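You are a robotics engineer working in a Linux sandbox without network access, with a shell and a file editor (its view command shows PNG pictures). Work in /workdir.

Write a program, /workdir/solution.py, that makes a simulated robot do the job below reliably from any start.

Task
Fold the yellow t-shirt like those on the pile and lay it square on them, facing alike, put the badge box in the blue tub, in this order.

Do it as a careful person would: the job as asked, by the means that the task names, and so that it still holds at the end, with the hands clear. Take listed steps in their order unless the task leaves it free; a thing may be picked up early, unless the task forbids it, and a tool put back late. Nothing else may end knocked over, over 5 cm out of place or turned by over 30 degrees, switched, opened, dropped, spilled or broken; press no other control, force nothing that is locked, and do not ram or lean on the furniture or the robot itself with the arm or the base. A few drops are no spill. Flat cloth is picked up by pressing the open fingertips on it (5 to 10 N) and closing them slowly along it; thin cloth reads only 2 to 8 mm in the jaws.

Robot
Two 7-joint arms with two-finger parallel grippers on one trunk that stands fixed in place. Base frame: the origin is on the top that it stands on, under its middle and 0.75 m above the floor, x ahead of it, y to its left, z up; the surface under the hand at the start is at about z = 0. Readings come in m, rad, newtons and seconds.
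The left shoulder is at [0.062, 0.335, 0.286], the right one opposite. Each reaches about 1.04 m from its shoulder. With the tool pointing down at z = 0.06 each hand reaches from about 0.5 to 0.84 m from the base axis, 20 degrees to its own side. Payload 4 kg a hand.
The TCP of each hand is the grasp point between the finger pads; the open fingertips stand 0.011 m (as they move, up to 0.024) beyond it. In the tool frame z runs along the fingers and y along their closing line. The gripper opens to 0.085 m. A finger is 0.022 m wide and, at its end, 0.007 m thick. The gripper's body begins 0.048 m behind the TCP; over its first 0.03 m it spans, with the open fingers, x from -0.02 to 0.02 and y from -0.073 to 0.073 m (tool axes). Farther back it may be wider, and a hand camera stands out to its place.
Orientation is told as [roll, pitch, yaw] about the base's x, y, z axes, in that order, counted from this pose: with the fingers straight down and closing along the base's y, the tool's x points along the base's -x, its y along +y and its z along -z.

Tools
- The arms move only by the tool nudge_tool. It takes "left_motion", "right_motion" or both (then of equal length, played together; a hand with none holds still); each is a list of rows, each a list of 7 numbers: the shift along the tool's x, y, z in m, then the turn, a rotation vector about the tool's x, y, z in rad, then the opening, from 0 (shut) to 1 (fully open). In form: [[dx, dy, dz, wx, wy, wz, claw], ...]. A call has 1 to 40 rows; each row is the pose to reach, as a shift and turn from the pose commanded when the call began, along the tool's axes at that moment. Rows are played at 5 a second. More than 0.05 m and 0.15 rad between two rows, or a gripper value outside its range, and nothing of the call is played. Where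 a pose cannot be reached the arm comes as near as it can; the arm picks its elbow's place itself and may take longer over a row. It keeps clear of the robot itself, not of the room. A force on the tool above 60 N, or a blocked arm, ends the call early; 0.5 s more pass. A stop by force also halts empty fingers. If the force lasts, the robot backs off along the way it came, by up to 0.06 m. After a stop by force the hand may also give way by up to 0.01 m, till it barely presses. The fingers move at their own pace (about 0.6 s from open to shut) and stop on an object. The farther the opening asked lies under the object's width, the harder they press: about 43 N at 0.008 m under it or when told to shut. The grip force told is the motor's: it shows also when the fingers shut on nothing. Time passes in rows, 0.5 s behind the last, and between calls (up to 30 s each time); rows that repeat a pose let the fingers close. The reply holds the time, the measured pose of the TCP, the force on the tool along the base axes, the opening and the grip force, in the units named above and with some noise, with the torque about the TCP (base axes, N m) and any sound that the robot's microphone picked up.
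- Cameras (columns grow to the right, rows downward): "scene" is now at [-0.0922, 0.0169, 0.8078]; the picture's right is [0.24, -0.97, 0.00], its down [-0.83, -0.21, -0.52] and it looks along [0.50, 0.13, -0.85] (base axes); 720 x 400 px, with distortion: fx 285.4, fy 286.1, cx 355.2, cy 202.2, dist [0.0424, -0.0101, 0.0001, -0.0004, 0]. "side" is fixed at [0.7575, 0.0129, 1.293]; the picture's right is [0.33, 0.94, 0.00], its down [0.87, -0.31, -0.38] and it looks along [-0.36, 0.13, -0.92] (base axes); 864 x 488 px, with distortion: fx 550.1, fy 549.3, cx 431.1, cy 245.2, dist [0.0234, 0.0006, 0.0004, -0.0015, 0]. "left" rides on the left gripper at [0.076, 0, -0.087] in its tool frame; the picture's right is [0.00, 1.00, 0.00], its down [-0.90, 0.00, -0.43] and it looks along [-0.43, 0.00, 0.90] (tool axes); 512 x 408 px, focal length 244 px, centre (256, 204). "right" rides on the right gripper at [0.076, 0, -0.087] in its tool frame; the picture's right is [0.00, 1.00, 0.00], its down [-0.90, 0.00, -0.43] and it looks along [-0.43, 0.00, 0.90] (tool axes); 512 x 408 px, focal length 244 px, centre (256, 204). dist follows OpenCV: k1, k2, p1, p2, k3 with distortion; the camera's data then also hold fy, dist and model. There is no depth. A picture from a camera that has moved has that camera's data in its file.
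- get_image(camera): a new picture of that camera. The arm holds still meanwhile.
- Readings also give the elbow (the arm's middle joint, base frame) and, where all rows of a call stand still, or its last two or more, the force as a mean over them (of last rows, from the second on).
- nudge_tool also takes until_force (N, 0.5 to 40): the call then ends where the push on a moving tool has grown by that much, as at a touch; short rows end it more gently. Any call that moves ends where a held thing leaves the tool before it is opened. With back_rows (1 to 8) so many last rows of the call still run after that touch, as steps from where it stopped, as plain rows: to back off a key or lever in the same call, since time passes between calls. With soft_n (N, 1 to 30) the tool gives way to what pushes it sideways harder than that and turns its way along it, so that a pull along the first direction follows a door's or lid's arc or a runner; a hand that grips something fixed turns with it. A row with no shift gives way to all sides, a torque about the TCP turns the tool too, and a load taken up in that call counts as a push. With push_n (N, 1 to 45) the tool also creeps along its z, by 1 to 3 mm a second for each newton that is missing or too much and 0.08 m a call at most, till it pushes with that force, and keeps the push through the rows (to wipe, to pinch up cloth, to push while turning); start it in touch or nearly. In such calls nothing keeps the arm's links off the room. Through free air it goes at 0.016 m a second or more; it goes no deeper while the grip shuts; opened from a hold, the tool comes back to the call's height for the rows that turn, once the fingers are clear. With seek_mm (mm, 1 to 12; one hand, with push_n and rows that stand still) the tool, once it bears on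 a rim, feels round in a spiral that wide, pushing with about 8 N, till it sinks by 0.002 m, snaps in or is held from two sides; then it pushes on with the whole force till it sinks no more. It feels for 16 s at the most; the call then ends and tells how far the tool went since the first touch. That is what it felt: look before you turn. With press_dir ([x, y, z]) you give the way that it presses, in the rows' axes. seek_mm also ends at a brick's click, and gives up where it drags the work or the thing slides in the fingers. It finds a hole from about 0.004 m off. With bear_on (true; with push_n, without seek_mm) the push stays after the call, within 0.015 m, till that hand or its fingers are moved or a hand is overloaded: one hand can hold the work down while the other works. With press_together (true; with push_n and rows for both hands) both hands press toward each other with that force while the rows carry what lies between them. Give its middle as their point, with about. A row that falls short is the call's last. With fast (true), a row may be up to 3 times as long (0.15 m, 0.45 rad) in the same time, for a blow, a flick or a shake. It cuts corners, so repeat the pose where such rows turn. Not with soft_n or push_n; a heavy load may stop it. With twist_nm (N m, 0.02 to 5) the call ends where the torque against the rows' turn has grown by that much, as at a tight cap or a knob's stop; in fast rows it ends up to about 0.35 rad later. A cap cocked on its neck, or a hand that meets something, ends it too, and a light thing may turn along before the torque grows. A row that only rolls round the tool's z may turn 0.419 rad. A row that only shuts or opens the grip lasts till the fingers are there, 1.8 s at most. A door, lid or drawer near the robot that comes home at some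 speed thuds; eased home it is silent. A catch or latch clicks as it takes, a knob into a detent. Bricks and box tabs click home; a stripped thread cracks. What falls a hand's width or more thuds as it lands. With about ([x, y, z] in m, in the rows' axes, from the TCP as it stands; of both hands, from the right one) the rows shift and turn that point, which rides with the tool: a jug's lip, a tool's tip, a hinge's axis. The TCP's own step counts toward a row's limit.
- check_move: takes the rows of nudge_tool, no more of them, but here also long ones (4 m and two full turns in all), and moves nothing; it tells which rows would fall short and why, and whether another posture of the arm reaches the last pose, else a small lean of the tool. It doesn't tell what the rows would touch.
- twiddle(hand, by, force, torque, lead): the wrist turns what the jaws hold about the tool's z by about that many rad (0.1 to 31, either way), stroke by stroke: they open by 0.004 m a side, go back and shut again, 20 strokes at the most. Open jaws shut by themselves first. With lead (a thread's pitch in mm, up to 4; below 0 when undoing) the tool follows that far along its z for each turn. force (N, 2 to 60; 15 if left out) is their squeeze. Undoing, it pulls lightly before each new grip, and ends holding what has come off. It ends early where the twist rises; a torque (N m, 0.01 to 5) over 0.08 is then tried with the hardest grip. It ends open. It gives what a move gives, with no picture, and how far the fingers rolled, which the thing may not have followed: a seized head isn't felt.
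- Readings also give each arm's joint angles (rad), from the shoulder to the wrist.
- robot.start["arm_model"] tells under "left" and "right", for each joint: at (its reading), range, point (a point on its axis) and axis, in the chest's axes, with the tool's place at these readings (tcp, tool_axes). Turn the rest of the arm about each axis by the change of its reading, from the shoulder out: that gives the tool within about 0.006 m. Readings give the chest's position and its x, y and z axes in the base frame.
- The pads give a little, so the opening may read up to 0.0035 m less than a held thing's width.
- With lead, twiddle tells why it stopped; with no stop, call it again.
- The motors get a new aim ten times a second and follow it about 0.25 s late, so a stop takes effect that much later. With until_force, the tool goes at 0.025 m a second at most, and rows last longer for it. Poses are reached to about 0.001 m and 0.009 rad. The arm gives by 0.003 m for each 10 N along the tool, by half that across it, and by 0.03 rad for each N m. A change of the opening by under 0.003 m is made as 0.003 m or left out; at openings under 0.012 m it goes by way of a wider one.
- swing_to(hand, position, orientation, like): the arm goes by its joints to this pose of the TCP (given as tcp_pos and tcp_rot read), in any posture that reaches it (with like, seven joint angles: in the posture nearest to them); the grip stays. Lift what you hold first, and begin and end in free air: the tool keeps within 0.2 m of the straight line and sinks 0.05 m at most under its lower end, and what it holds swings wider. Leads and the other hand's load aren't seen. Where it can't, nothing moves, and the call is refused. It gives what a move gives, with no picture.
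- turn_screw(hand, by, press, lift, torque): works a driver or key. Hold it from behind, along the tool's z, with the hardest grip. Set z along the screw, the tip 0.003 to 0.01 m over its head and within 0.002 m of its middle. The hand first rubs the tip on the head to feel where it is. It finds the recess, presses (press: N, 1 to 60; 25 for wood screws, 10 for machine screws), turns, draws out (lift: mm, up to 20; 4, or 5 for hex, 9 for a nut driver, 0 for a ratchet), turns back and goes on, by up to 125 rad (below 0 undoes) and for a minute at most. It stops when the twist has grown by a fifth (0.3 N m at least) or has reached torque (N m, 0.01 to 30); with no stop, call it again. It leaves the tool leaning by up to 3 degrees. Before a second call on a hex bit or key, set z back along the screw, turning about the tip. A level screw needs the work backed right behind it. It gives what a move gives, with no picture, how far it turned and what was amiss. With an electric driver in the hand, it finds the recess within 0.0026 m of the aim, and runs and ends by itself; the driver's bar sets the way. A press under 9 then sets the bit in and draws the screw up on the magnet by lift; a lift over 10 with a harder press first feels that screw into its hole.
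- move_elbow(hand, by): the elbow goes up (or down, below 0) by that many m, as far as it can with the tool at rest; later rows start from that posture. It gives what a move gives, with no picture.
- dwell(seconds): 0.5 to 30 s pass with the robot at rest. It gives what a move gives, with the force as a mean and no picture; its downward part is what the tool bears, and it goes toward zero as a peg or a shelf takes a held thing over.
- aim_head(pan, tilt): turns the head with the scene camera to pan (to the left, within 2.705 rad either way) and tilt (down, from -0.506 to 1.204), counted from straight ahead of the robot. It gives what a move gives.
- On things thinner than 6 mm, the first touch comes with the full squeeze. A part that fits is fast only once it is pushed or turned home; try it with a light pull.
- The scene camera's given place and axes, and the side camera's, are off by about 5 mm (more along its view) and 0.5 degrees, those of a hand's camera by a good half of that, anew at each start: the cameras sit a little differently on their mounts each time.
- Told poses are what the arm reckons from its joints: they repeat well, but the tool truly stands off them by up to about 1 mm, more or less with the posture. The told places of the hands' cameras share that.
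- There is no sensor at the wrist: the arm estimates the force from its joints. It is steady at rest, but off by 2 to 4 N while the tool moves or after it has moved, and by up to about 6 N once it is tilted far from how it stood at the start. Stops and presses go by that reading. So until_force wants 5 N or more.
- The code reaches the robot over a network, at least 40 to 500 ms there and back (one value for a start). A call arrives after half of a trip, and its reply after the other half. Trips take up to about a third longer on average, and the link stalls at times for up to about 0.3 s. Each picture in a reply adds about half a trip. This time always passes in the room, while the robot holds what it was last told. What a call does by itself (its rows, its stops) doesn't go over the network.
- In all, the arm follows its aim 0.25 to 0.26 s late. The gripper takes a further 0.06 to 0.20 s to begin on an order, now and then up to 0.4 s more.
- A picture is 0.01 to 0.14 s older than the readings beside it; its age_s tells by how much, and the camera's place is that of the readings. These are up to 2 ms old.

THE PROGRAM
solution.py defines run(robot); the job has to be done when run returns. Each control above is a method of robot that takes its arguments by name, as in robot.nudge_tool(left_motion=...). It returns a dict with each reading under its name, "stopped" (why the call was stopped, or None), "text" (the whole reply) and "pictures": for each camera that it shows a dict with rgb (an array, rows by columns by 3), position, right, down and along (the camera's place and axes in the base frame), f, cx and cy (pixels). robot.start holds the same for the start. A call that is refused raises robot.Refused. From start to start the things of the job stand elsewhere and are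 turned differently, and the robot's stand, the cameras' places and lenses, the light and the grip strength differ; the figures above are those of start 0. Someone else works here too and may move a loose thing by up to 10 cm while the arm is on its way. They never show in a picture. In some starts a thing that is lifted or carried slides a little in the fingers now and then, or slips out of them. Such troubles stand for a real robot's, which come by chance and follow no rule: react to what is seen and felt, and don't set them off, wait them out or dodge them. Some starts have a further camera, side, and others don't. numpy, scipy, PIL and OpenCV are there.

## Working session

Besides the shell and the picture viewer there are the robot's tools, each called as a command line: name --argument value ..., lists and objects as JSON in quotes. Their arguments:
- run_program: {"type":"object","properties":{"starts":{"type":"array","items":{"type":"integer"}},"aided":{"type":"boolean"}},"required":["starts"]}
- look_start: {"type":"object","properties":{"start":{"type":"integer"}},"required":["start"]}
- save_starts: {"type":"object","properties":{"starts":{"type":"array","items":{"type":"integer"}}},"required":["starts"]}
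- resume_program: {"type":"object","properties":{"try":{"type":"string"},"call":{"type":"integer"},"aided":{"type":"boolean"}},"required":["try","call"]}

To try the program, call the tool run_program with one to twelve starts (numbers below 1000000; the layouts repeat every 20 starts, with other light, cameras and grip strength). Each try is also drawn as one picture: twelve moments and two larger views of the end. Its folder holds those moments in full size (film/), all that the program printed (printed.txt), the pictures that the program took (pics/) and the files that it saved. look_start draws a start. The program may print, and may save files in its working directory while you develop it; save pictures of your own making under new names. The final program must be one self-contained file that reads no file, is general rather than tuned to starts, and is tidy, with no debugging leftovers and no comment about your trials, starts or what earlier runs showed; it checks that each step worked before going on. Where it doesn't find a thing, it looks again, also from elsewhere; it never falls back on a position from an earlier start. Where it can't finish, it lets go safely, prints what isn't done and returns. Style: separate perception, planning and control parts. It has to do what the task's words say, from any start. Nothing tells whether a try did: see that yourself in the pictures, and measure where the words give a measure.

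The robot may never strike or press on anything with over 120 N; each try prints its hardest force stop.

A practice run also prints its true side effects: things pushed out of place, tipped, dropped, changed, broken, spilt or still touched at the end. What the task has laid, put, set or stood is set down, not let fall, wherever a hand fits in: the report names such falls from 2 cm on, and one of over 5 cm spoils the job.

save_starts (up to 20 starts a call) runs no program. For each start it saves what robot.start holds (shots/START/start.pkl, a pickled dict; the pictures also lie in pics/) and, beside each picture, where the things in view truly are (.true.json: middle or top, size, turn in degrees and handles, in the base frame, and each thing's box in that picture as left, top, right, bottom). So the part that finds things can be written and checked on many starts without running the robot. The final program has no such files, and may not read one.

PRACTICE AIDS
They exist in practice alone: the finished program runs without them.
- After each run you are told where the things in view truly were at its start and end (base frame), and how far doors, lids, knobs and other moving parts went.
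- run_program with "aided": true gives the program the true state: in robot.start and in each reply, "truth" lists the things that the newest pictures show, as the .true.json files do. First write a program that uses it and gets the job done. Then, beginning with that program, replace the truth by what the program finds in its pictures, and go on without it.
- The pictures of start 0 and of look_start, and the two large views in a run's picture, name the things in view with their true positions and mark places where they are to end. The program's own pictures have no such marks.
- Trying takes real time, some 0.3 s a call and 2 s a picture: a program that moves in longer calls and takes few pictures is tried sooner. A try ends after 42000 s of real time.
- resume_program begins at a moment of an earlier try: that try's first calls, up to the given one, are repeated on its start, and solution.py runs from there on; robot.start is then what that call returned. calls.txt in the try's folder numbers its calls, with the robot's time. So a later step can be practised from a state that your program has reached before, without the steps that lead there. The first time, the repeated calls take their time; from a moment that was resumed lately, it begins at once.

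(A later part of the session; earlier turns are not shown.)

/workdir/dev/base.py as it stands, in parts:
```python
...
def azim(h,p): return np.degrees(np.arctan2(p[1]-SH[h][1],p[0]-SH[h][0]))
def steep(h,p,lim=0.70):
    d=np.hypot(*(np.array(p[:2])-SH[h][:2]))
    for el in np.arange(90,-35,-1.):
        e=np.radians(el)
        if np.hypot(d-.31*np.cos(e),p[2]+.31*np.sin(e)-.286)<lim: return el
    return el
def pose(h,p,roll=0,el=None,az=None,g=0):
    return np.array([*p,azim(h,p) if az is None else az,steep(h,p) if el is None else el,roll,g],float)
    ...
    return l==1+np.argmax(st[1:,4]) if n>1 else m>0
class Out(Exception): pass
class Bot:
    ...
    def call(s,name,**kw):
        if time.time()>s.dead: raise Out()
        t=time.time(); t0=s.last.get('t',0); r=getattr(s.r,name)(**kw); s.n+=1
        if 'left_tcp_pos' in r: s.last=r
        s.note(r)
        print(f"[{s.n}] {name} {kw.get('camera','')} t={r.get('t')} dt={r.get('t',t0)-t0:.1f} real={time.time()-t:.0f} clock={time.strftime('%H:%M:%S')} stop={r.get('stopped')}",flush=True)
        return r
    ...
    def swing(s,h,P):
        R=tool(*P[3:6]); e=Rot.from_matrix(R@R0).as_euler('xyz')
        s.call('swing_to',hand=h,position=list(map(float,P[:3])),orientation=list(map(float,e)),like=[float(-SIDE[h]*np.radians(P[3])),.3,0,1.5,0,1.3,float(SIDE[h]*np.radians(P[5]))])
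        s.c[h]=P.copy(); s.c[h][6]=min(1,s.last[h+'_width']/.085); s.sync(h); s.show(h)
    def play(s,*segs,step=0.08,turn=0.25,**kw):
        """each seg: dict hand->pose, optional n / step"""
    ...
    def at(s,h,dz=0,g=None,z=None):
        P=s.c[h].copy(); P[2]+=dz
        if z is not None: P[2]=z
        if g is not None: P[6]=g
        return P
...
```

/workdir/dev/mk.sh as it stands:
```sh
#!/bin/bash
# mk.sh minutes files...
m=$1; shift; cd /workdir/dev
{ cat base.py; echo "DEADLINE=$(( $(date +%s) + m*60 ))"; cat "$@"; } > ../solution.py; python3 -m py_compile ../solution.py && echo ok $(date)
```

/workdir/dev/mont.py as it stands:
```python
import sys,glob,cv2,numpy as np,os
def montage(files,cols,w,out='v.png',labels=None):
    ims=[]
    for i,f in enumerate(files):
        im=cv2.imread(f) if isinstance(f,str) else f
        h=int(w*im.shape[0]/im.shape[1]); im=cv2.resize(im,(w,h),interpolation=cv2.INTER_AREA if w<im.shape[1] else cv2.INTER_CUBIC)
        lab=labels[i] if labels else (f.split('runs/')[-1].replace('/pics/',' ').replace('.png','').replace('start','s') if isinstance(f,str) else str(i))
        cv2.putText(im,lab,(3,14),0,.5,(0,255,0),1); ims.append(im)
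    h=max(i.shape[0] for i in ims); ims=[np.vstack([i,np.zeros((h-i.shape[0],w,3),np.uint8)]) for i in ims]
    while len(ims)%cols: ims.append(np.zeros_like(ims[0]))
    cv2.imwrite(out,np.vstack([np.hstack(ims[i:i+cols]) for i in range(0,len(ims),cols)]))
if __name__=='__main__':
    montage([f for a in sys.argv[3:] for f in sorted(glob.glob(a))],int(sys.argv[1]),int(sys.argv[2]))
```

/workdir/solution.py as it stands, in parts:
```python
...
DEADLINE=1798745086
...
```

View /workdir/dev/v.png

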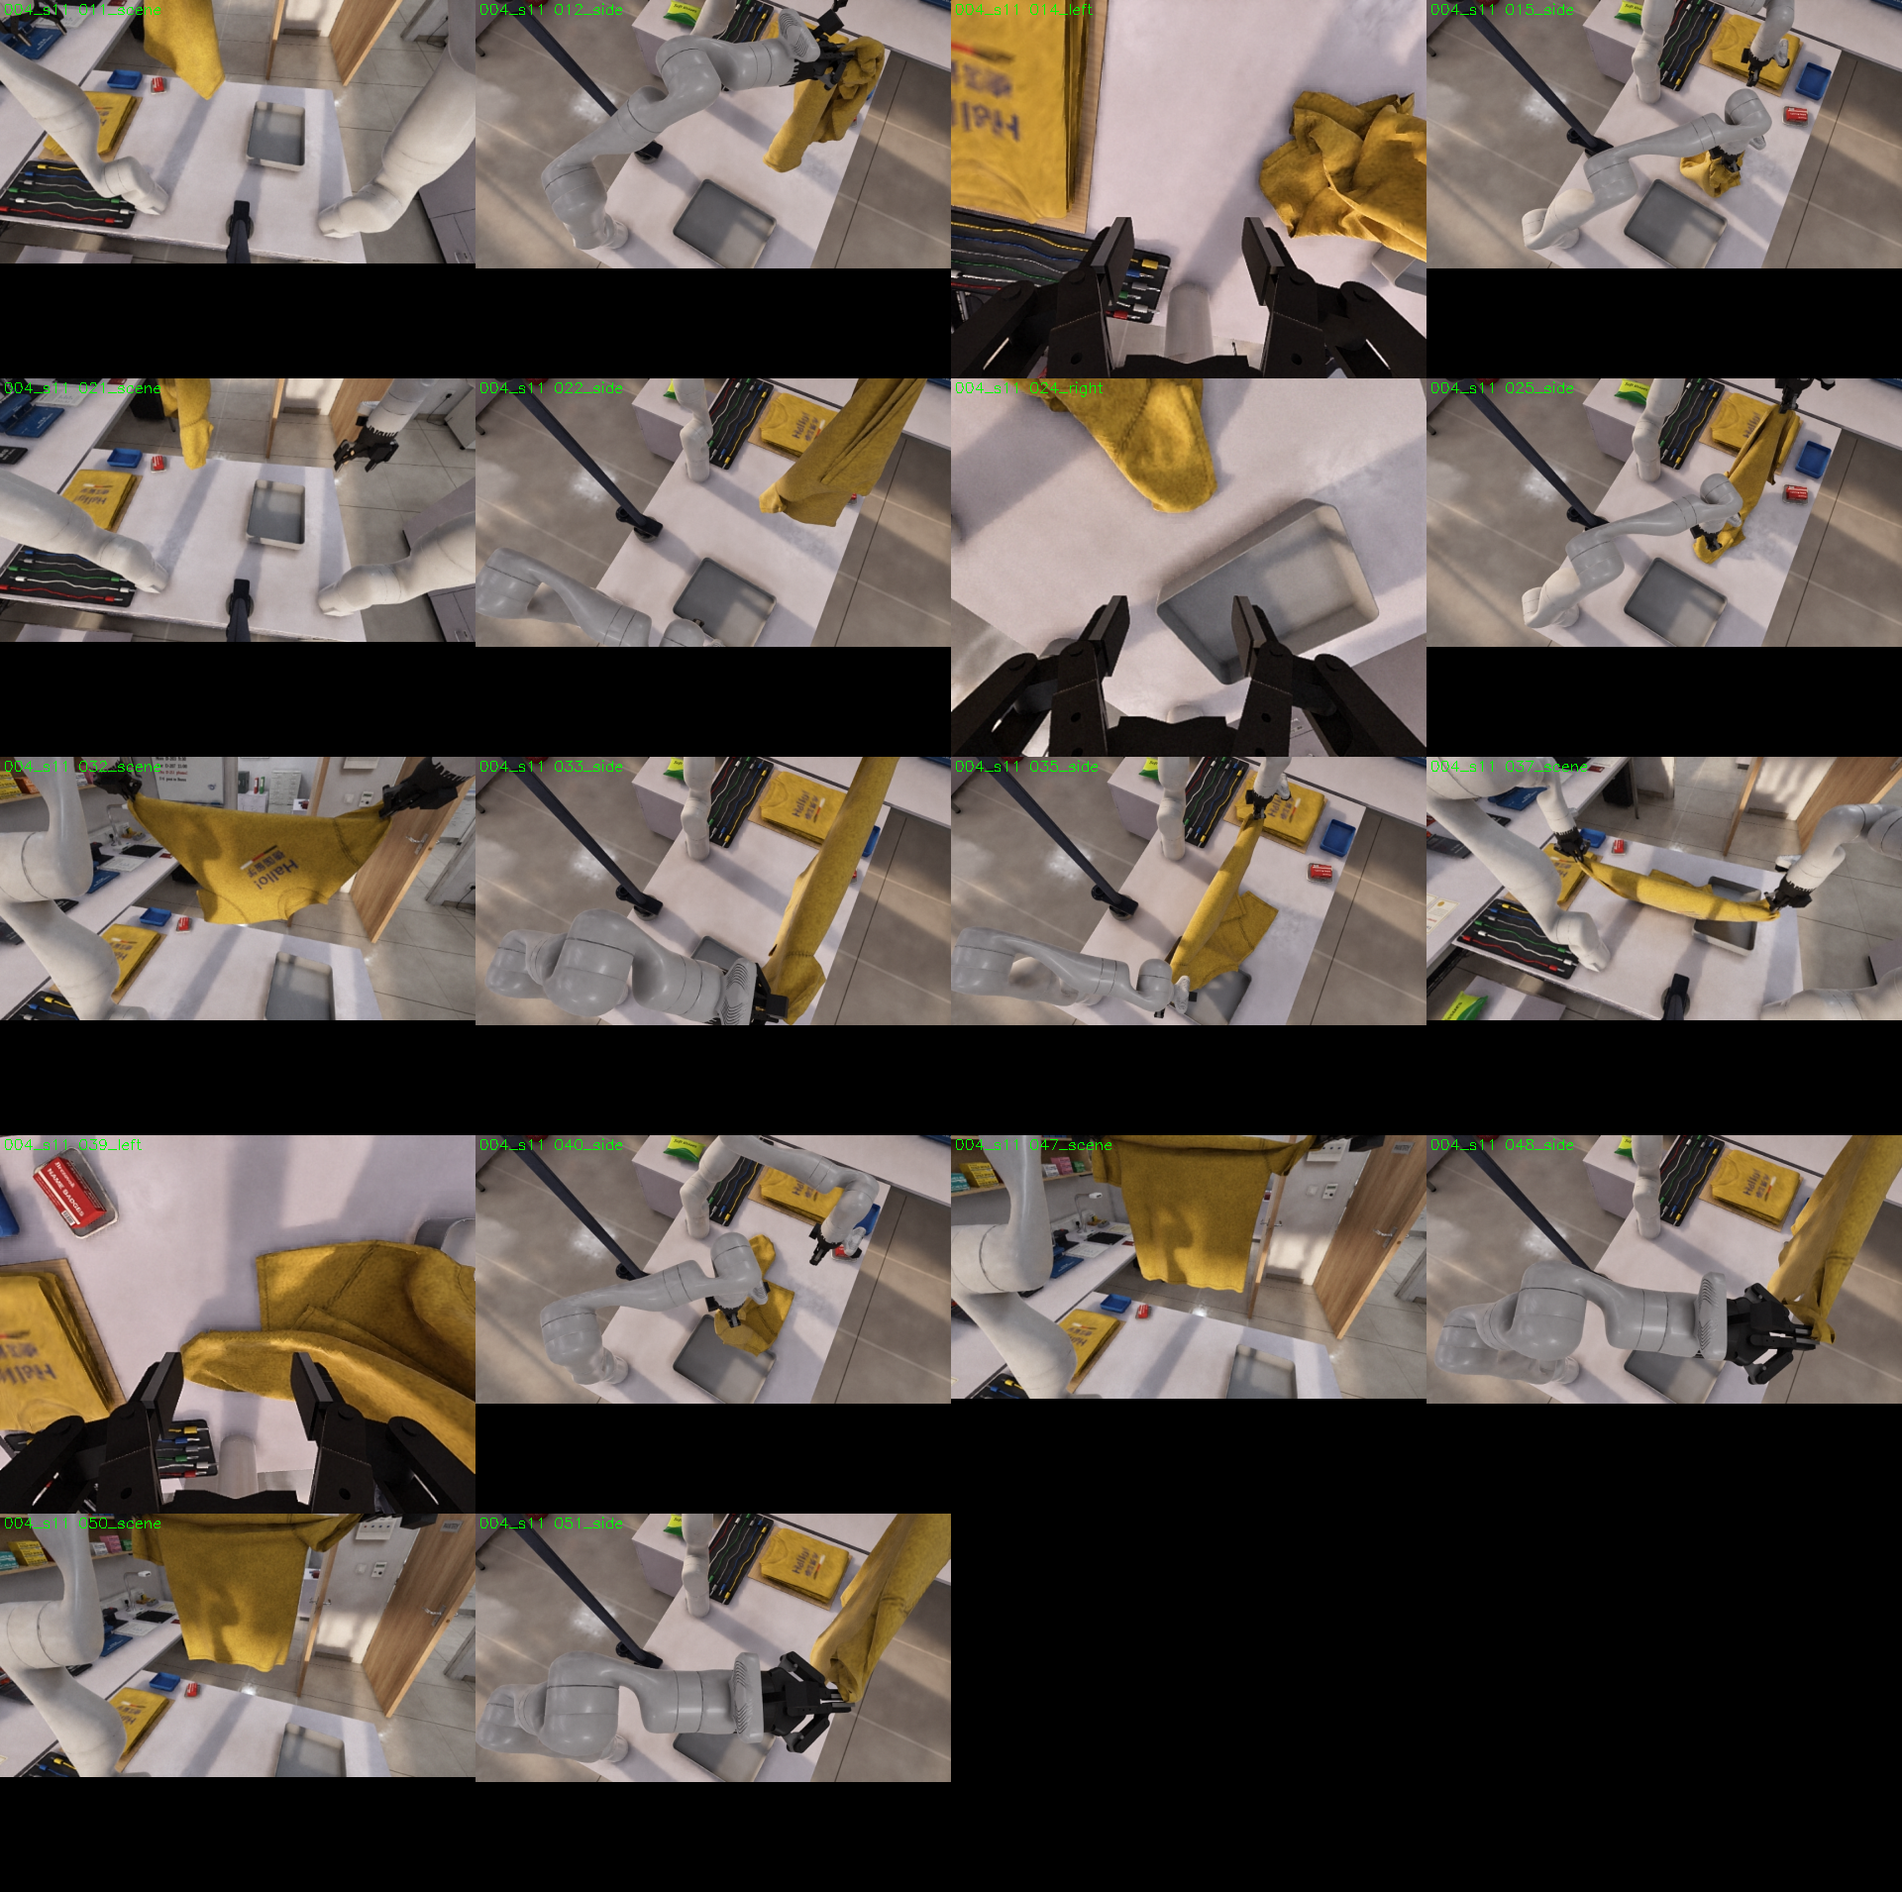

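```bash
cd /workdir/dev; cat > v2.py <<'E'
from mont import *
import re
fs=[]
for i in [0,1,2,3,5,6,7,9,10,11]:
    f=sorted(glob.glob(f'../runs/004_start{i}/pics/*_scene.png')); fs.append(cv2.imread(f[3])[0:300,130:650])
    t=open(f'../runs/004_start{i}/printed.txt').read()
    print(i,re.findall(r'hang length (\S{4,5})',t),re.findall(r'dist to corners (\[.*\])',t)[:3])
montage(fs,4,480,labels=[str(i) for i in [0,1,2,3,5,6,7,9,10,11]])
E
python3 v2.py; for i in 0 1; do grep -A3 -E 'rows (1[0-9]) fast False' ../runs/004_start$i/printed.txt | grep -E 'left|TEXT' | cut -c1-260 | head -8;  grep -E '^left_(force|tcp_pos|width)' ../runs/004_start$i/printed.txt | paste - - -; done
```

```text
0 ['0.412', '0.664'] ['[0.101 0.144 0.587 0.543]', '[0.113 0.219 0.612 0.55 ]', '[0.601 0.602 0.173 0.374]']
1 ['0.420', '0.532'] ['[0.125 0.237 0.098 0.55 ]', '[0.188 0.265 0.677 0.446]', '[0.52  0.49  0.609 0.049]']
2 ['0.652', '0.616'] ['[0.188 0.027 0.021 0.68 ]', '[0.453 0.037 0.023 0.541]', '[0.473 0.551 0.55  0.026]']
3 ['0.408', '0.672'] ['[0.08  0.177 0.632 0.579]', '[0.122 0.231 0.628 0.586]', '[0.652 0.647 0.286 0.424]']
5 ['0.448', '0.700'] ['[0.727 0.488 0.037 0.638]', '[0.735 0.502 0.044 0.619]', '[0.547 0.764 0.635 0.028]']
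6 ['0.396', '0.612'] ['[0.057 0.083 0.556 0.529]', '[0.127 0.166 0.568 0.565]', '[0.596 0.576 0.217 0.379]']
7 ['0.428', '0.644'] ['[0.664 0.419 0.033 0.598]', '[0.691 0.459 0.034 0.567]', '[0.532 0.729 0.582 0.023]']
9 ['0.424', '0.676'] ['[0.192 0.204 0.619 0.619]', '[0.208 0.237 0.632 0.634]', '[0.671 0.631 0.283 0.428]']
10 ['0.408', '0.440'] ['[0.124 0.075 0.096 0.479]', '[0.169 0.274 0.395 0.385]', '[0.419 0.373 0.16  0.05 ]']
11 ['0.596', '0.788'] ['[0.381 0.024 0.533 0.712]', '[0.41  0.028 0.531 0.713]', '[0.548 0.726 0.676 0.02 ]']
     left [0.4495, 0.2988, 0.0109] err [-0.001 -0.001  0.011] F [-0.5, -1.5, 1.6] w 0.0852 q [ 0.09  0.69  0.02  2.05 -0.03  0.4   0.03]
     TEXT ["left joints allow a turn about the tool's z of: [4.189, -4.189]", "stopped in row 11 (left hand): the force on the tool changed by as much as was asked; the commanded pose now lies on the row's line, as far along as the tool got"]
     left [0.4501, 0.2999, 0.0189] err [ 0.    -0.     0.019] F [-2.0, -0.8, 0.6] w 0.0593 q [ 0.08  0.67  0.02  2.05 -0.03  0.42  0.03]
     TEXT ["left joints allow a turn about the tool's z of: [4.189, -4.189]", "stopped in row 8 (left hand): the force on the tool changed by as much as was asked; the commanded pose now lies on the row's line, as far along as the tool got"]
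     left [0.4502, 0.2994, 0.0236] err [ 0.    -0.001  0.024] F [-1.0, -2.0, 2.5] w 0.0293 q [ 0.08  0.66  0.02  2.05 -0.03  0.44  0.03]
     TEXT ["left joints allow a turn about the tool's z of: [4.189, -4.189]", "stopped in row 6 (left hand): the force on the tool changed by as much as was asked; the commanded pose now lies on the row's line, as far along as the tool got"]
     left [0.4501, 0.3005, 0.0237] err [0.    0.001 0.024] F [-0.1, -1.1, 3.1] w 0.0 q [ 0.09  0.66  0.02  2.04 -0.02  0.44  0.02]
     TEXT ["left joints allow a turn about the tool's z of: [4.189, -4.189]", "stopped in row 6 (left hand): the force on the tool changed by as much as was asked; the commanded pose now lies on the row's line, as far along as the tool got"]
left_tcp_pos: [0.4495, 0.2989, 0.011]	left_force: [-0.6, -1.8, 1.2]	left_width: 0.0852
left_tcp_pos: [0.45, 0.2999, 0.0189]	left_force: [-1.6, -0.3, 0.5]	left_width: 0.0593
left_tcp_pos: [0.4504, 0.2994, 0.0236]	left_force: [-0.6, -2.0, 2.0]	left_width: 0.0293
left_tcp_pos: [0.45, 0.3005, 0.0237]	left_force: [-0.1, -1.1, 2.6]	left_width: 0.0
     left [0.4491, 0.3001, 0.0157] err [-0.001  0.     0.016] F [0.3, -1.8, 1.6] w 0.0725 q [ 0.08  0.68  0.    2.05 -0.    0.42  0.01]
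     TEXT ["left joints allow a turn about the tool's z of: [4.189, -4.189]", "stopped in row 9 (left hand): the force on the tool changed by as much as was asked; the commanded pose now lies on the row's line, as far along as the tool got"]
     left [0.4501, 0.2997, 0.022] err [ 0.    -0.     0.022] F [0.4, -3.2, 1.5] w 0.0425 q [ 0.08  0.66  0.    2.04 -0.    0.44  0.01]
     TEXT ["left joints allow a turn about the tool's z of: [4.189, -4.189]", "stopped in row 7 (left hand): the force on the tool changed by as much as was asked; the commanded pose now lies on the row's line, as far along as the tool got"]
     left [0.45, 0.2997, 0.0242] err [ 0.    -0.     0.024] F [0.3, -2.0, 1.5] w 0.0126 q [ 0.08  0.66  0.    2.04 -0.    0.44  0.01]
     TEXT ["left joints allow a turn about the tool's z of: [4.189, -4.189]", "stopped in row 6 (left hand): the force on the tool changed by as much as was asked; the commanded pose now lies on the row's line, as far along as the tool got"]
left_tcp_pos: [0.4491, 0.3001, 0.0157]	left_force: [0.4, -1.6, 1.2]	left_width: 0.0725
left_tcp_pos: [0.4501, 0.2997, 0.022]	left_force: [0.6, -3.1, 1.1]	left_width: 0.0425
left_tcp_pos: [0.45, 0.2997, 0.0242]	left_force: [0.4, -1.9, 1.0]	left_width: 0.0126
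```

View /workdir/dev/v.png

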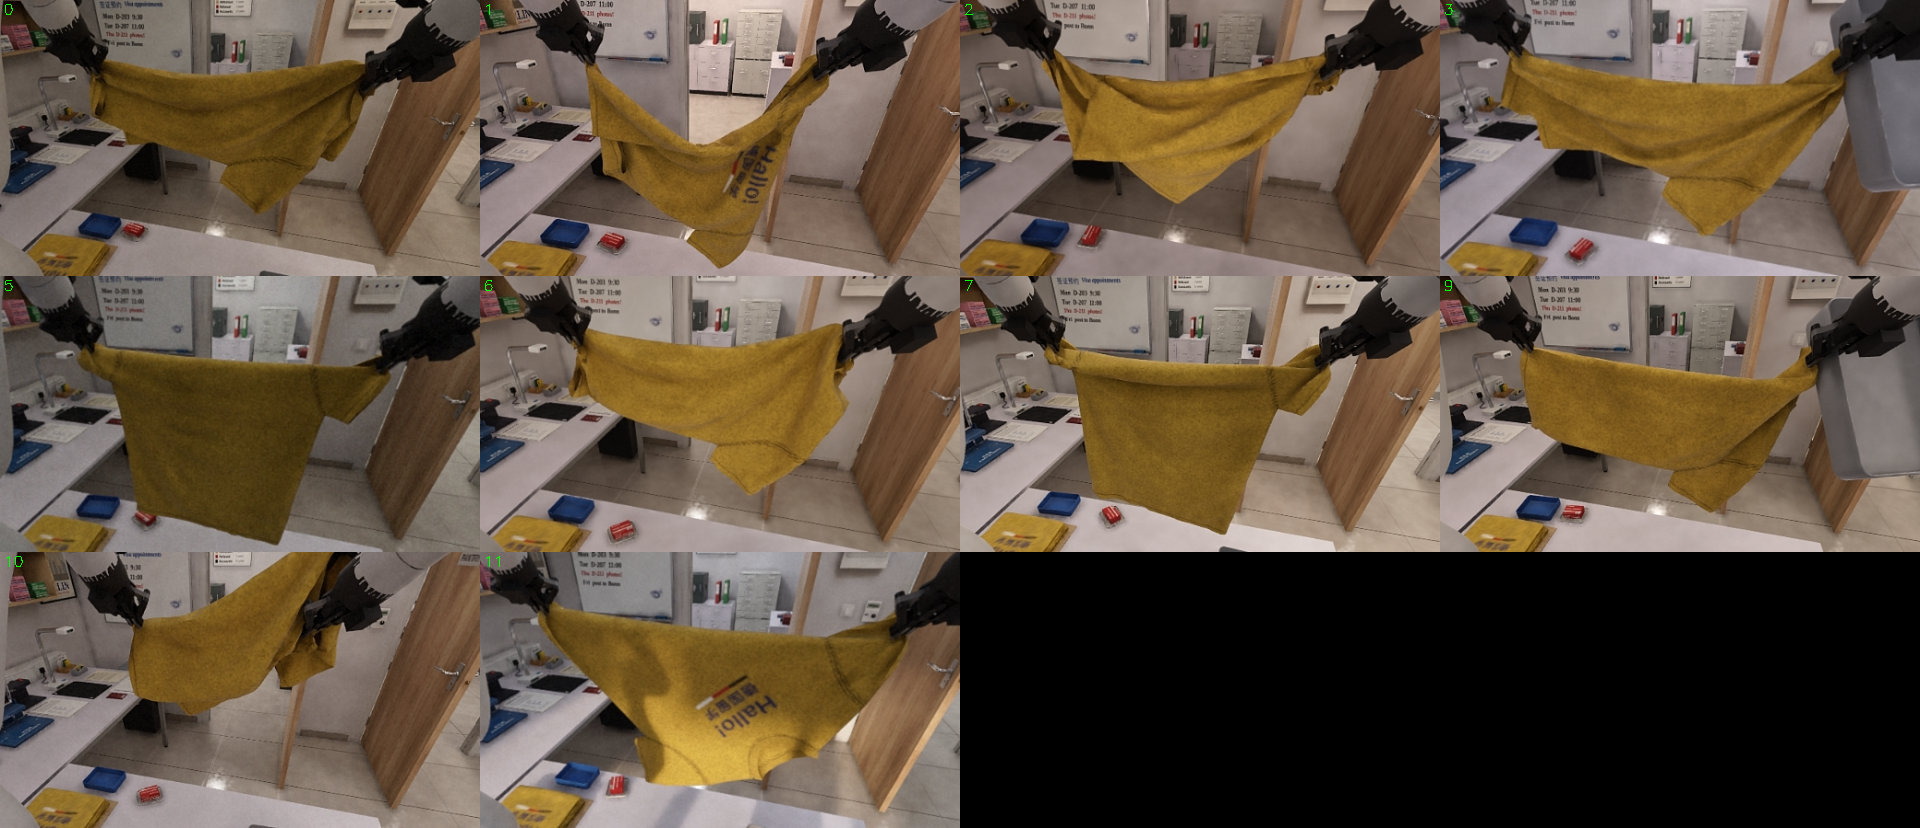

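```bash
cd /workdir/dev; cat > v2.py <<'E'
from mont import *
fs=[];lb=[]
for i in [0,1,2,3,4,5,6,7,9,10]:
    f=sorted(glob.glob(f'../runs/004_start{i}/pics/*_left.png')); fs.append(cv2.imread(f[2])[0:300,112:]); lb.append(f'{i} L')
    f=sorted(glob.glob(f'../runs/004_start{i}/pics/*_right.png')); fs.append(cv2.imread(f[2])[0:300,:400]); lb.append(f'{i} R')
montage(fs,6,320,labels=lb)
fs=[];lb=[]
for i in [0,1,2,3,4,5,6,7,9,10]:
    f=sorted(glob.glob(f'../runs/004_start{i}/pics/*_scene.png'))
    for k in(1,2): fs.append(cv2.imread(f[k])[0:160,230:430]); lb.append(f'{i} {k}')
montage(fs,10,192,'v2.png',labels=lb)
cv2.imwrite('v.png',np.vstack([cv2.imread('v.png'),cv2.imread('v2.png')]))
E
python3 v2.py; for i in 0 2 5 6 7; do echo == $i;  grep -E 'truth|tip' ../runs/004_start$i/printed.txt | sed -n '3,9p' | awk 'NR==1||NR==3||NR==4||NR==7' | cut -c1-130; done
```

```text
== 0
     truth [[0.559, 0.17, 0.363], [0.472, 0.199, 0.419], [0.582, 0.181, 0.504], [0.559, 0.165, 0.663]] neck [0.501, 0.236, 0.69] o
     truth [[0.534, 0.303, 0.002], [0.458, 0.311, 0.022], [0.534, 0.305, 0.013], [0.458, 0.017, 0.026]] neck [0.433, 0.155, 0.046]
  tip [0.386 0.326] [-0.409  0.913]
     truth [[0.506, 0.253, 0.942], [0.546, 0.271, 0.921], [0.561, 0.146, 0.443], [0.531, 0.15, 0.483]] neck [0.42, 0.168, 0.421] o
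== 2
     truth [[0.597, 0.216, 0.363], [0.433, 0.107, 0.179], [0.469, 0.229, 0.342], [0.552, 0.174, 0.637]] neck [0.527, 0.216, 0.69] 
     truth [[0.462, 0.1, 0.01], [0.461, 0.232, 0.002], [0.47, 0.2, 0.005], [0.459, 0.005, 0.252]] neck [0.47, 0.084, 0.251] open 0
  tip [0.46  0.229] [0.153 0.988]
     truth [[0.484, 0.184, 0.833], [0.477, 0.196, 0.994], [0.491, 0.196, 1.021], [0.59, 0.162, 0.352]] neck [0.53, 0.241, 0.678] o
== 5
     truth [[0.56, 0.211, 0.366], [0.542, 0.198, 0.4], [0.577, 0.245, 0.446], [0.568, 0.2, 0.673]] neck [0.505, 0.224, 0.684] open
     truth [[0.522, 0.341, 0.002], [0.465, 0.368, 0.002], [0.487, 0.427, 0.002], [0.457, 0.036, 0.053]] neck [0.471, 0.137, 0.057]
  tip [0.464 0.448] [0.09  0.996]
     truth [[0.503, 0.207, 0.294], [0.467, 0.255, 0.535], [0.503, 0.197, 1.036], [0.563, 0.145, 0.391]] neck [0.508, 0.253, 0.725]
== 6
     truth [[0.554, 0.232, 0.364], [0.494, 0.276, 0.43], [0.553, 0.2, 0.568], [0.539, 0.164, 0.643]] neck [0.501, 0.241, 0.704] op
     truth [[0.495, 0.279, 0.002], [0.487, 0.313, 0.013], [0.534, 0.308, 0.002], [0.443, 0.051, 0.004]] neck [0.461, 0.158, 0.043]
  tip [0.389 0.335] [-0.147  0.989]
     truth [[0.485, 0.216, 0.967], [0.506, 0.25, 0.965], [0.528, 0.177, 0.468], [0.509, 0.227, 0.493]] neck [0.486, 0.133, 0.451] 
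== 7
     truth [[0.527, 0.146, 0.363], [0.513, 0.168, 0.41], [0.595, 0.189, 0.451], [0.55, 0.146, 0.648]] neck [0.509, 0.214, 0.664] o
     truth [[0.531, 0.329, 0.006], [0.45, 0.375, 0.001], [0.483, 0.418, 0.001], [0.43, 0.008, 0.038]] neck [0.479, 0.141, 0.044] o
  tip [0.495 0.439] [0.117 0.993]
     truth [[0.445, 0.201, 0.356], [0.47, 0.273, 0.607], [0.502, 0.196, 1.013], [0.522, 0.154, 0.426]] neck [0.562, 0.235, 0.774] 
```

View /workdir/dev/v.png

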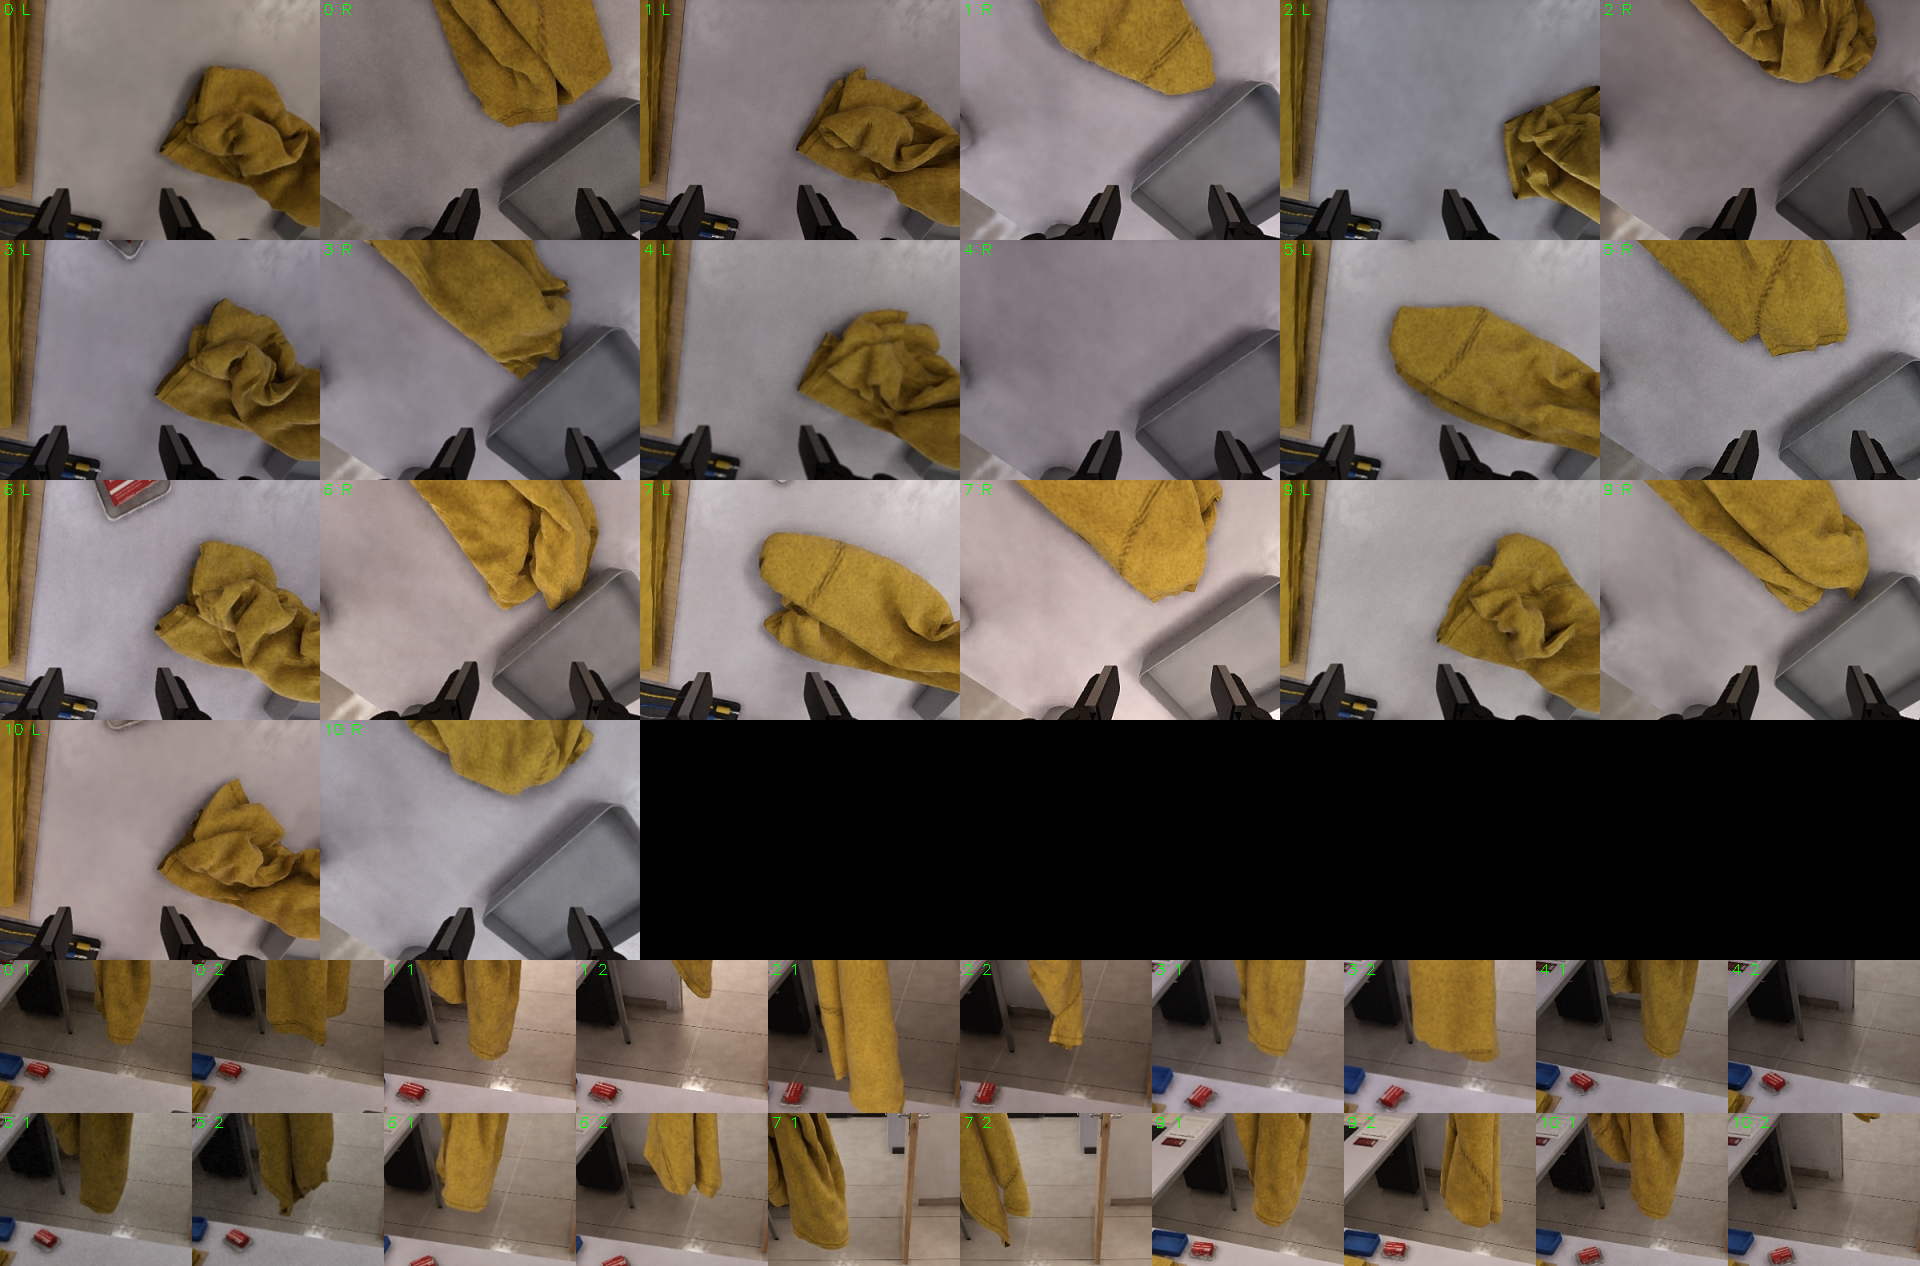

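```bash
cd /workdir/dev; sed -i 's|^class Out(Exception): pass|class Out(Exception): pass\n_LOG=open("log.txt","w")\ndef print(*a,flush=True): _LOG.write(" ".join(map(str,a))+"\\n"); _LOG.flush()|' base.py
cat > e3.py <<'E'
LANE=int(os.getcwd().split('start')[-1].split('_')[0])
def things(r):
    for t in r.get('truth',[]):
        if t['name'] in('shirt board','folded yellow t-shirt','badge box','blue tub','helper tray'): print('   ',t['name'],t['centre'],t['yaw'],t['tilt'])
def look(B,y=.70):
    B.play({'left':pose('left',(.42,y,.42),azim('left',(.42,y)),90,g=1)}); r=B.call('get_image',camera='left'); things(r); return r
def P(p,xaz,g=1,el=90): return pose('left',p,azim('left',p)-xaz,el,g=g)
def run(robot):
    B=Bot(robot,DEADLINE)
    B.swing('right',pose('right',(.4,-.15,.35),0,90)); B.swing('left',pose('left',(.42,.62,.42),0,90))
    r=look(B)
    if LANE==0:
        B.play({'left':P((.378,.913,.12),90)},{'left':P((.378,.913,.0125),90),'step':.03})
        B.play({'left':P((.378,.81,.0125),90),'step':.02}); B.call('get_image',camera='side')
        B.play({'left':P((.378,.70,.0125),90),'step':.02})
        B.play({'left':P((.378,.72,.0125),90)},{'left':P((.378,.72,.15),90)}); look(B,.55)
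        B.play({'left':P((.378,.34,.15),-90)},{'left':P((.378,.34,.0125),-90),'step':.03})
        B.play({'left':P((.378,.45,.0125),-90),'step':.02})
        B.play({'left':P((.378,.561,.0125),-90),'step':.02})
        B.play({'left':P((.378,.54,.0125),-90)},{'left':P((.378,.54,.15),-90)}); look(B)
    if LANE==1:
        B.play({'left':P((.376,.73,.12),0)},{'left':P((.376,.73,.07),0),'step':.03})
        B.play({'left':P((.376,.73,.03),0),'step':.004},until_force=10)
        B.play({'left':B.at('left'),'n':3},{'left':P((.376,.63,B.c['left'][2]),0),'step':.015},push_n=15)
        B.play({'left':B.at('left',.1)}); look(B)
    if LANE==2:
        B.swing('left',pose('left',(.35,.88,.4),0,90))
        for p in[(.45,.45,.4),(.56,.47,.4),(.22,.47,.08),(.45,.6,.35),(.3,.61,.2),(.22,.61,.08)]:
            B.play({'right':pose('right',p,0,steep('right',p,.72))},step=.045,turn=.14); B.call('get_image',camera='side')
    if LANE==3:
        b=[t for t in r['truth'] if t['name']=='badge box'][0]; t=[t for t in r['truth'] if 'tub' in t['name']][0]; tc=t.get('top',t.get('centre'))
        x=(b['yaw']+90)%180-90; c=b['centre']
        B.play({'left':P((c[0],c[1],.16),x)}); B.call('get_image',camera='left')
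        B.play({'left':P((c[0],c[1],.037),x),'step':.03}); B.play({'left':B.at('left',g=.046/.085)})
        B.play({'left':B.at('left',.1)},{'left':P((tc[0],tc[1],.14),t['yaw'])}); B.call('get_image',camera='left')
        B.play({'left':P((tc[0],tc[1],.05),t['yaw'],g=.046/.085)}); B.play({'left':B.at('left',z=.03),'step':.004},until_force=6)
        B.play({'left':B.at('left',g=.75)},{'left':B.at('left',.12,g=.75)}); look(B)
E
sed -i "s|B.play({'left':B.at('left',.1)},{'left':P((tc\[0\],tc\[1\],.14),t\['yaw'\])})|B.play({'left':B.at('left',.1)},{'left':P((tc[0],tc[1],.14),t['yaw'],g=.046/.085)})|" e3.py; ./mk.sh 12 e3.py
```

```text
ok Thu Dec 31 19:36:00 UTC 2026
```

run_program --starts '[0,1,2,3]' --aided true

```text
start 0: the program ran to its end; ended at 44 s after 17 calls; force stops 0; side effects: none; picture: runs/005_start0/film.png
truly, at the start (base frame, m): yellow t-shirt middle [0.398, -0.129, 0.05], its own corners (two of the hem, then the upper outer ends) [[0.357, -0.226, 0.006], [0.374, -0.195, 0.006], [0.438, -0.226, 0.035], [0.425, -0.224, 0.008]], the middle of its top edge [0.42, -0.07, 0.083], 13% lying open; badge box middle [0.669, 0.55, 0.019], turned 81.0 degrees; fair tub top [0.657, 0.706, 0.004], turned 88.0 degrees; shirt basket middle [0.404, -0.125, 0.03], turned 90.0 degrees; folded yellow t-shirt middle [0.376, 0.734, 0.035], turned 93.0 degrees; helper tray middle [0.669, 0.55, 0.005], turned 77.0 degrees; folded yellow t-shirt middle [0.372, 0.728, 0.015], turned 90.0 degrees; yellow plug middle [0.147, 0.425, 0.012], turned -91.0 degrees; shirt board middle [0.378, 0.732, 0.003], turned 91.0 degrees
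truly, at the end (base frame, m): yellow t-shirt middle [0.398, -0.129, 0.05], its own corners (two of the hem, then the upper outer ends) [[0.357, -0.226, 0.006], [0.374, -0.195, 0.006], [0.438, -0.226, 0.035], [0.425, -0.224, 0.008]], the middle of its top edge [0.42, -0.07, 0.083], 13% lying open; badge box middle [0.669, 0.55, 0.019], turned 81.0 degrees; fair tub top [0.657, 0.706, 0.004], turned 88.0 degrees; shirt basket middle [0.404, -0.125, 0.03], turned 90.0 degrees; folded yellow t-shirt middle [0.375, 0.73, 0.035], turned 91.0 degrees; folded yellow t-shirt middle [0.37, 0.727, 0.015], turned 88.0 degrees; shirt board middle [0.377, 0.728, 0.003], turned 89.0 degrees

start 1: the program ran to its end; ended at 28 s after 10 calls; force stops 0; side effects: shirt pile was pushed out of place; picture: runs/005_start1/film.png
truly, at the start (base frame, m): yellow t-shirt middle [0.404, -0.097, 0.05], its own corners (two of the hem, then the upper outer ends) [[0.369, -0.196, 0.006], [0.384, -0.164, 0.006], [0.45, -0.191, 0.035], [0.436, -0.19, 0.008]], the middle of its top edge [0.423, -0.036, 0.083], 12% lying open; badge box middle [0.652, 0.503, 0.019], turned 80.0 degrees; fair tub top [0.647, 0.7, 0.004], turned 90.0 degrees; shirt basket middle [0.41, -0.093, 0.03], turned 94.0 degrees; folded yellow t-shirt middle [0.376, 0.732, 0.035], turned 91.0 degrees; folded yellow t-shirt middle [0.37, 0.728, 0.015], turned 89.0 degrees; shirt board middle [0.377, 0.73, 0.003], turned 90.0 degrees; helper tray middle [0.652, 0.503, 0.005], turned 76.0 degrees; blue tub middle [0.647, 0.7, 0.018], turned 90.0 degrees
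truly, at the end (base frame, m): yellow t-shirt middle [0.404, -0.097, 0.05], its own corners (two of the hem, then the upper outer ends) [[0.369, -0.196, 0.006], [0.384, -0.164, 0.006], [0.45, -0.191, 0.035], [0.436, -0.19, 0.008]], the middle of its top edge [0.423, -0.036, 0.083], 12% lying open; badge box middle [0.652, 0.503, 0.019], turned 80.0 degrees; fair tub top [0.647, 0.7, 0.004], turned 90.0 degrees; shirt basket middle [0.41, -0.093, 0.03], turned 94.0 degrees; folded yellow t-shirt middle [0.375, 0.649, 0.035], turned 90.0 degrees; folded yellow t-shirt middle [0.371, 0.718, 0.015], turned 87.0 degrees; shirt board middle [0.377, 0.73, 0.003], turned 90.0 degrees

start 2: the program crashed; ended at 19 s after 5 calls; force stops 0; side effects: none; picture: runs/005_start2/film.png
truly, at the start (base frame, m): yellow t-shirt middle [0.404, -0.115, 0.05], its own corners (two of the hem, then the upper outer ends) [[0.373, -0.215, 0.006], [0.387, -0.183, 0.006], [0.453, -0.207, 0.035], [0.44, -0.207, 0.008]], the middle of its top edge [0.421, -0.054, 0.083], 12% lying open; badge box middle [0.677, 0.514, 0.019], turned -174.0 degrees; fair tub top [0.647, 0.695, 0.004], turned 93.0 degrees; shirt basket middle [0.41, -0.111, 0.03], turned 96.0 degrees; helper tray middle [0.677, 0.514, 0.005], turned -178.0 degrees; folded yellow t-shirt middle [0.376, 0.732, 0.035], turned 91.0 degrees; folded yellow t-shirt middle [0.37, 0.728, 0.015], turned 89.0 degrees; yellow plug middle [0.147, 0.425, 0.012], turned -91.0 degrees; shirt board middle [0.377, 0.73, 0.003], turned 90.0 degrees
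truly, at the end (base frame, m): yellow t-shirt middle [0.404, -0.115, 0.05], its own corners (two of the hem, then the upper outer ends) [[0.373, -0.215, 0.006], [0.387, -0.183, 0.006], [0.453, -0.207, 0.035], [0.44, -0.207, 0.008]], the middle of its top edge [0.421, -0.054, 0.083], 12% lying open; badge box middle [0.677, 0.514, 0.019], turned -174.0 degrees; fair tub top [0.647, 0.695, 0.004], turned 93.0 degrees; shirt basket middle [0.41, -0.111, 0.03], turned 96.0 degrees; folded yellow t-shirt middle [0.376, 0.732, 0.035], turned 91.0 degrees; folded yellow t-shirt middle [0.37, 0.728, 0.015], turned 89.0 degrees; shirt board middle [0.377, 0.73, 0.003], turned 90.0 degrees
Traceback (most recent call last):
  File "solution.py", line 131, in run
    B.swing('left',pose('left',(.35,.88,.4),0,90))
    ~~~~~~~^^^^^^^^^^^^^^^^^^^^^^^^^^^^^^^^^^^^^^^
  File "solution.py", line 62, in swing
    s.call('swing_to',hand=h,position=list(map(float,P[:3])),orientation=list(map(float,e)),like=[float(-SIDE[h]*np.radians(P[3])),.3,0,1.5,0,1.3,float(SIDE[h]*np.radians(P[5]))])
    ~~~~~~^^^^^^^^^^^^^^^^^^^^^^^^^^^^^^^^^^^^^^^^^^^^^^^^^^^^^^^^^^^^^^^^^^^^^^^^^^^^^^^^^^^^^^^^^^^^^^^^^^^^^^^^^^^^^^^^^^^^^^^^^^^^^^^^^^^^^^^^^^^^^^^^^^^^^^^^^^^^^^^^^^^^^^^^^
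  File "solution.py", line 53, in call
    t=time.time(); t0=s.last.get('t',0); r=getattr(s.r,name)(**kw); s.n+=1
                                           ~~~~~~~~~~~~~~~~~^^^^^^
Refused: it found no way there; nothing moved

start 3: the program ran to its end; ended at 39 s after 15 calls; force stops 0; side effects: none; picture: runs/005_start3/film.png
truly, at the start (base frame, m): yellow t-shirt middle [0.399, -0.1, 0.05], its own corners (two of the hem, then the upper outer ends) [[0.365, -0.2, 0.006], [0.38, -0.168, 0.006], [0.446, -0.194, 0.035], [0.432, -0.193, 0.008]], the middle of its top edge [0.416, -0.04, 0.083], 12% lying open; badge box middle [0.626, 0.463, 0.019], turned 165.0 degrees; fair tub top [0.667, 0.68, 0.004], turned 92.0 degrees; shirt basket middle [0.404, -0.096, 0.03], turned 94.0 degrees; helper tray middle [0.626, 0.463, 0.005], turned 161.0 degrees; folded yellow t-shirt middle [0.376, 0.732, 0.035], turned 91.0 degrees; folded yellow t-shirt middle [0.37, 0.728, 0.015], turned 89.0 degrees
truly, at the end (base frame, m): yellow t-shirt middle [0.399, -0.1, 0.05], its own corners (two of the hem, then the upper outer ends) [[0.365, -0.2, 0.006], [0.38, -0.168, 0.006], [0.446, -0.194, 0.035], [0.432, -0.193, 0.008]], the middle of its top edge [0.416, -0.04, 0.083], 12% lying open; badge box middle [0.668, 0.678, 0.019], turned -88.0 degrees; fair tub top [0.667, 0.68, 0.004], turned 92.0 degrees; shirt basket middle [0.404, -0.096, 0.03], turned 94.0 degrees; folded yellow t-shirt middle [0.376, 0.732, 0.035], turned 91.0 degrees; folded yellow t-shirt middle [0.37, 0.728, 0.015], turned 89.0 degrees; shirt board middle [0.377, 0.73, 0.003], turned 90.0 degrees
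```

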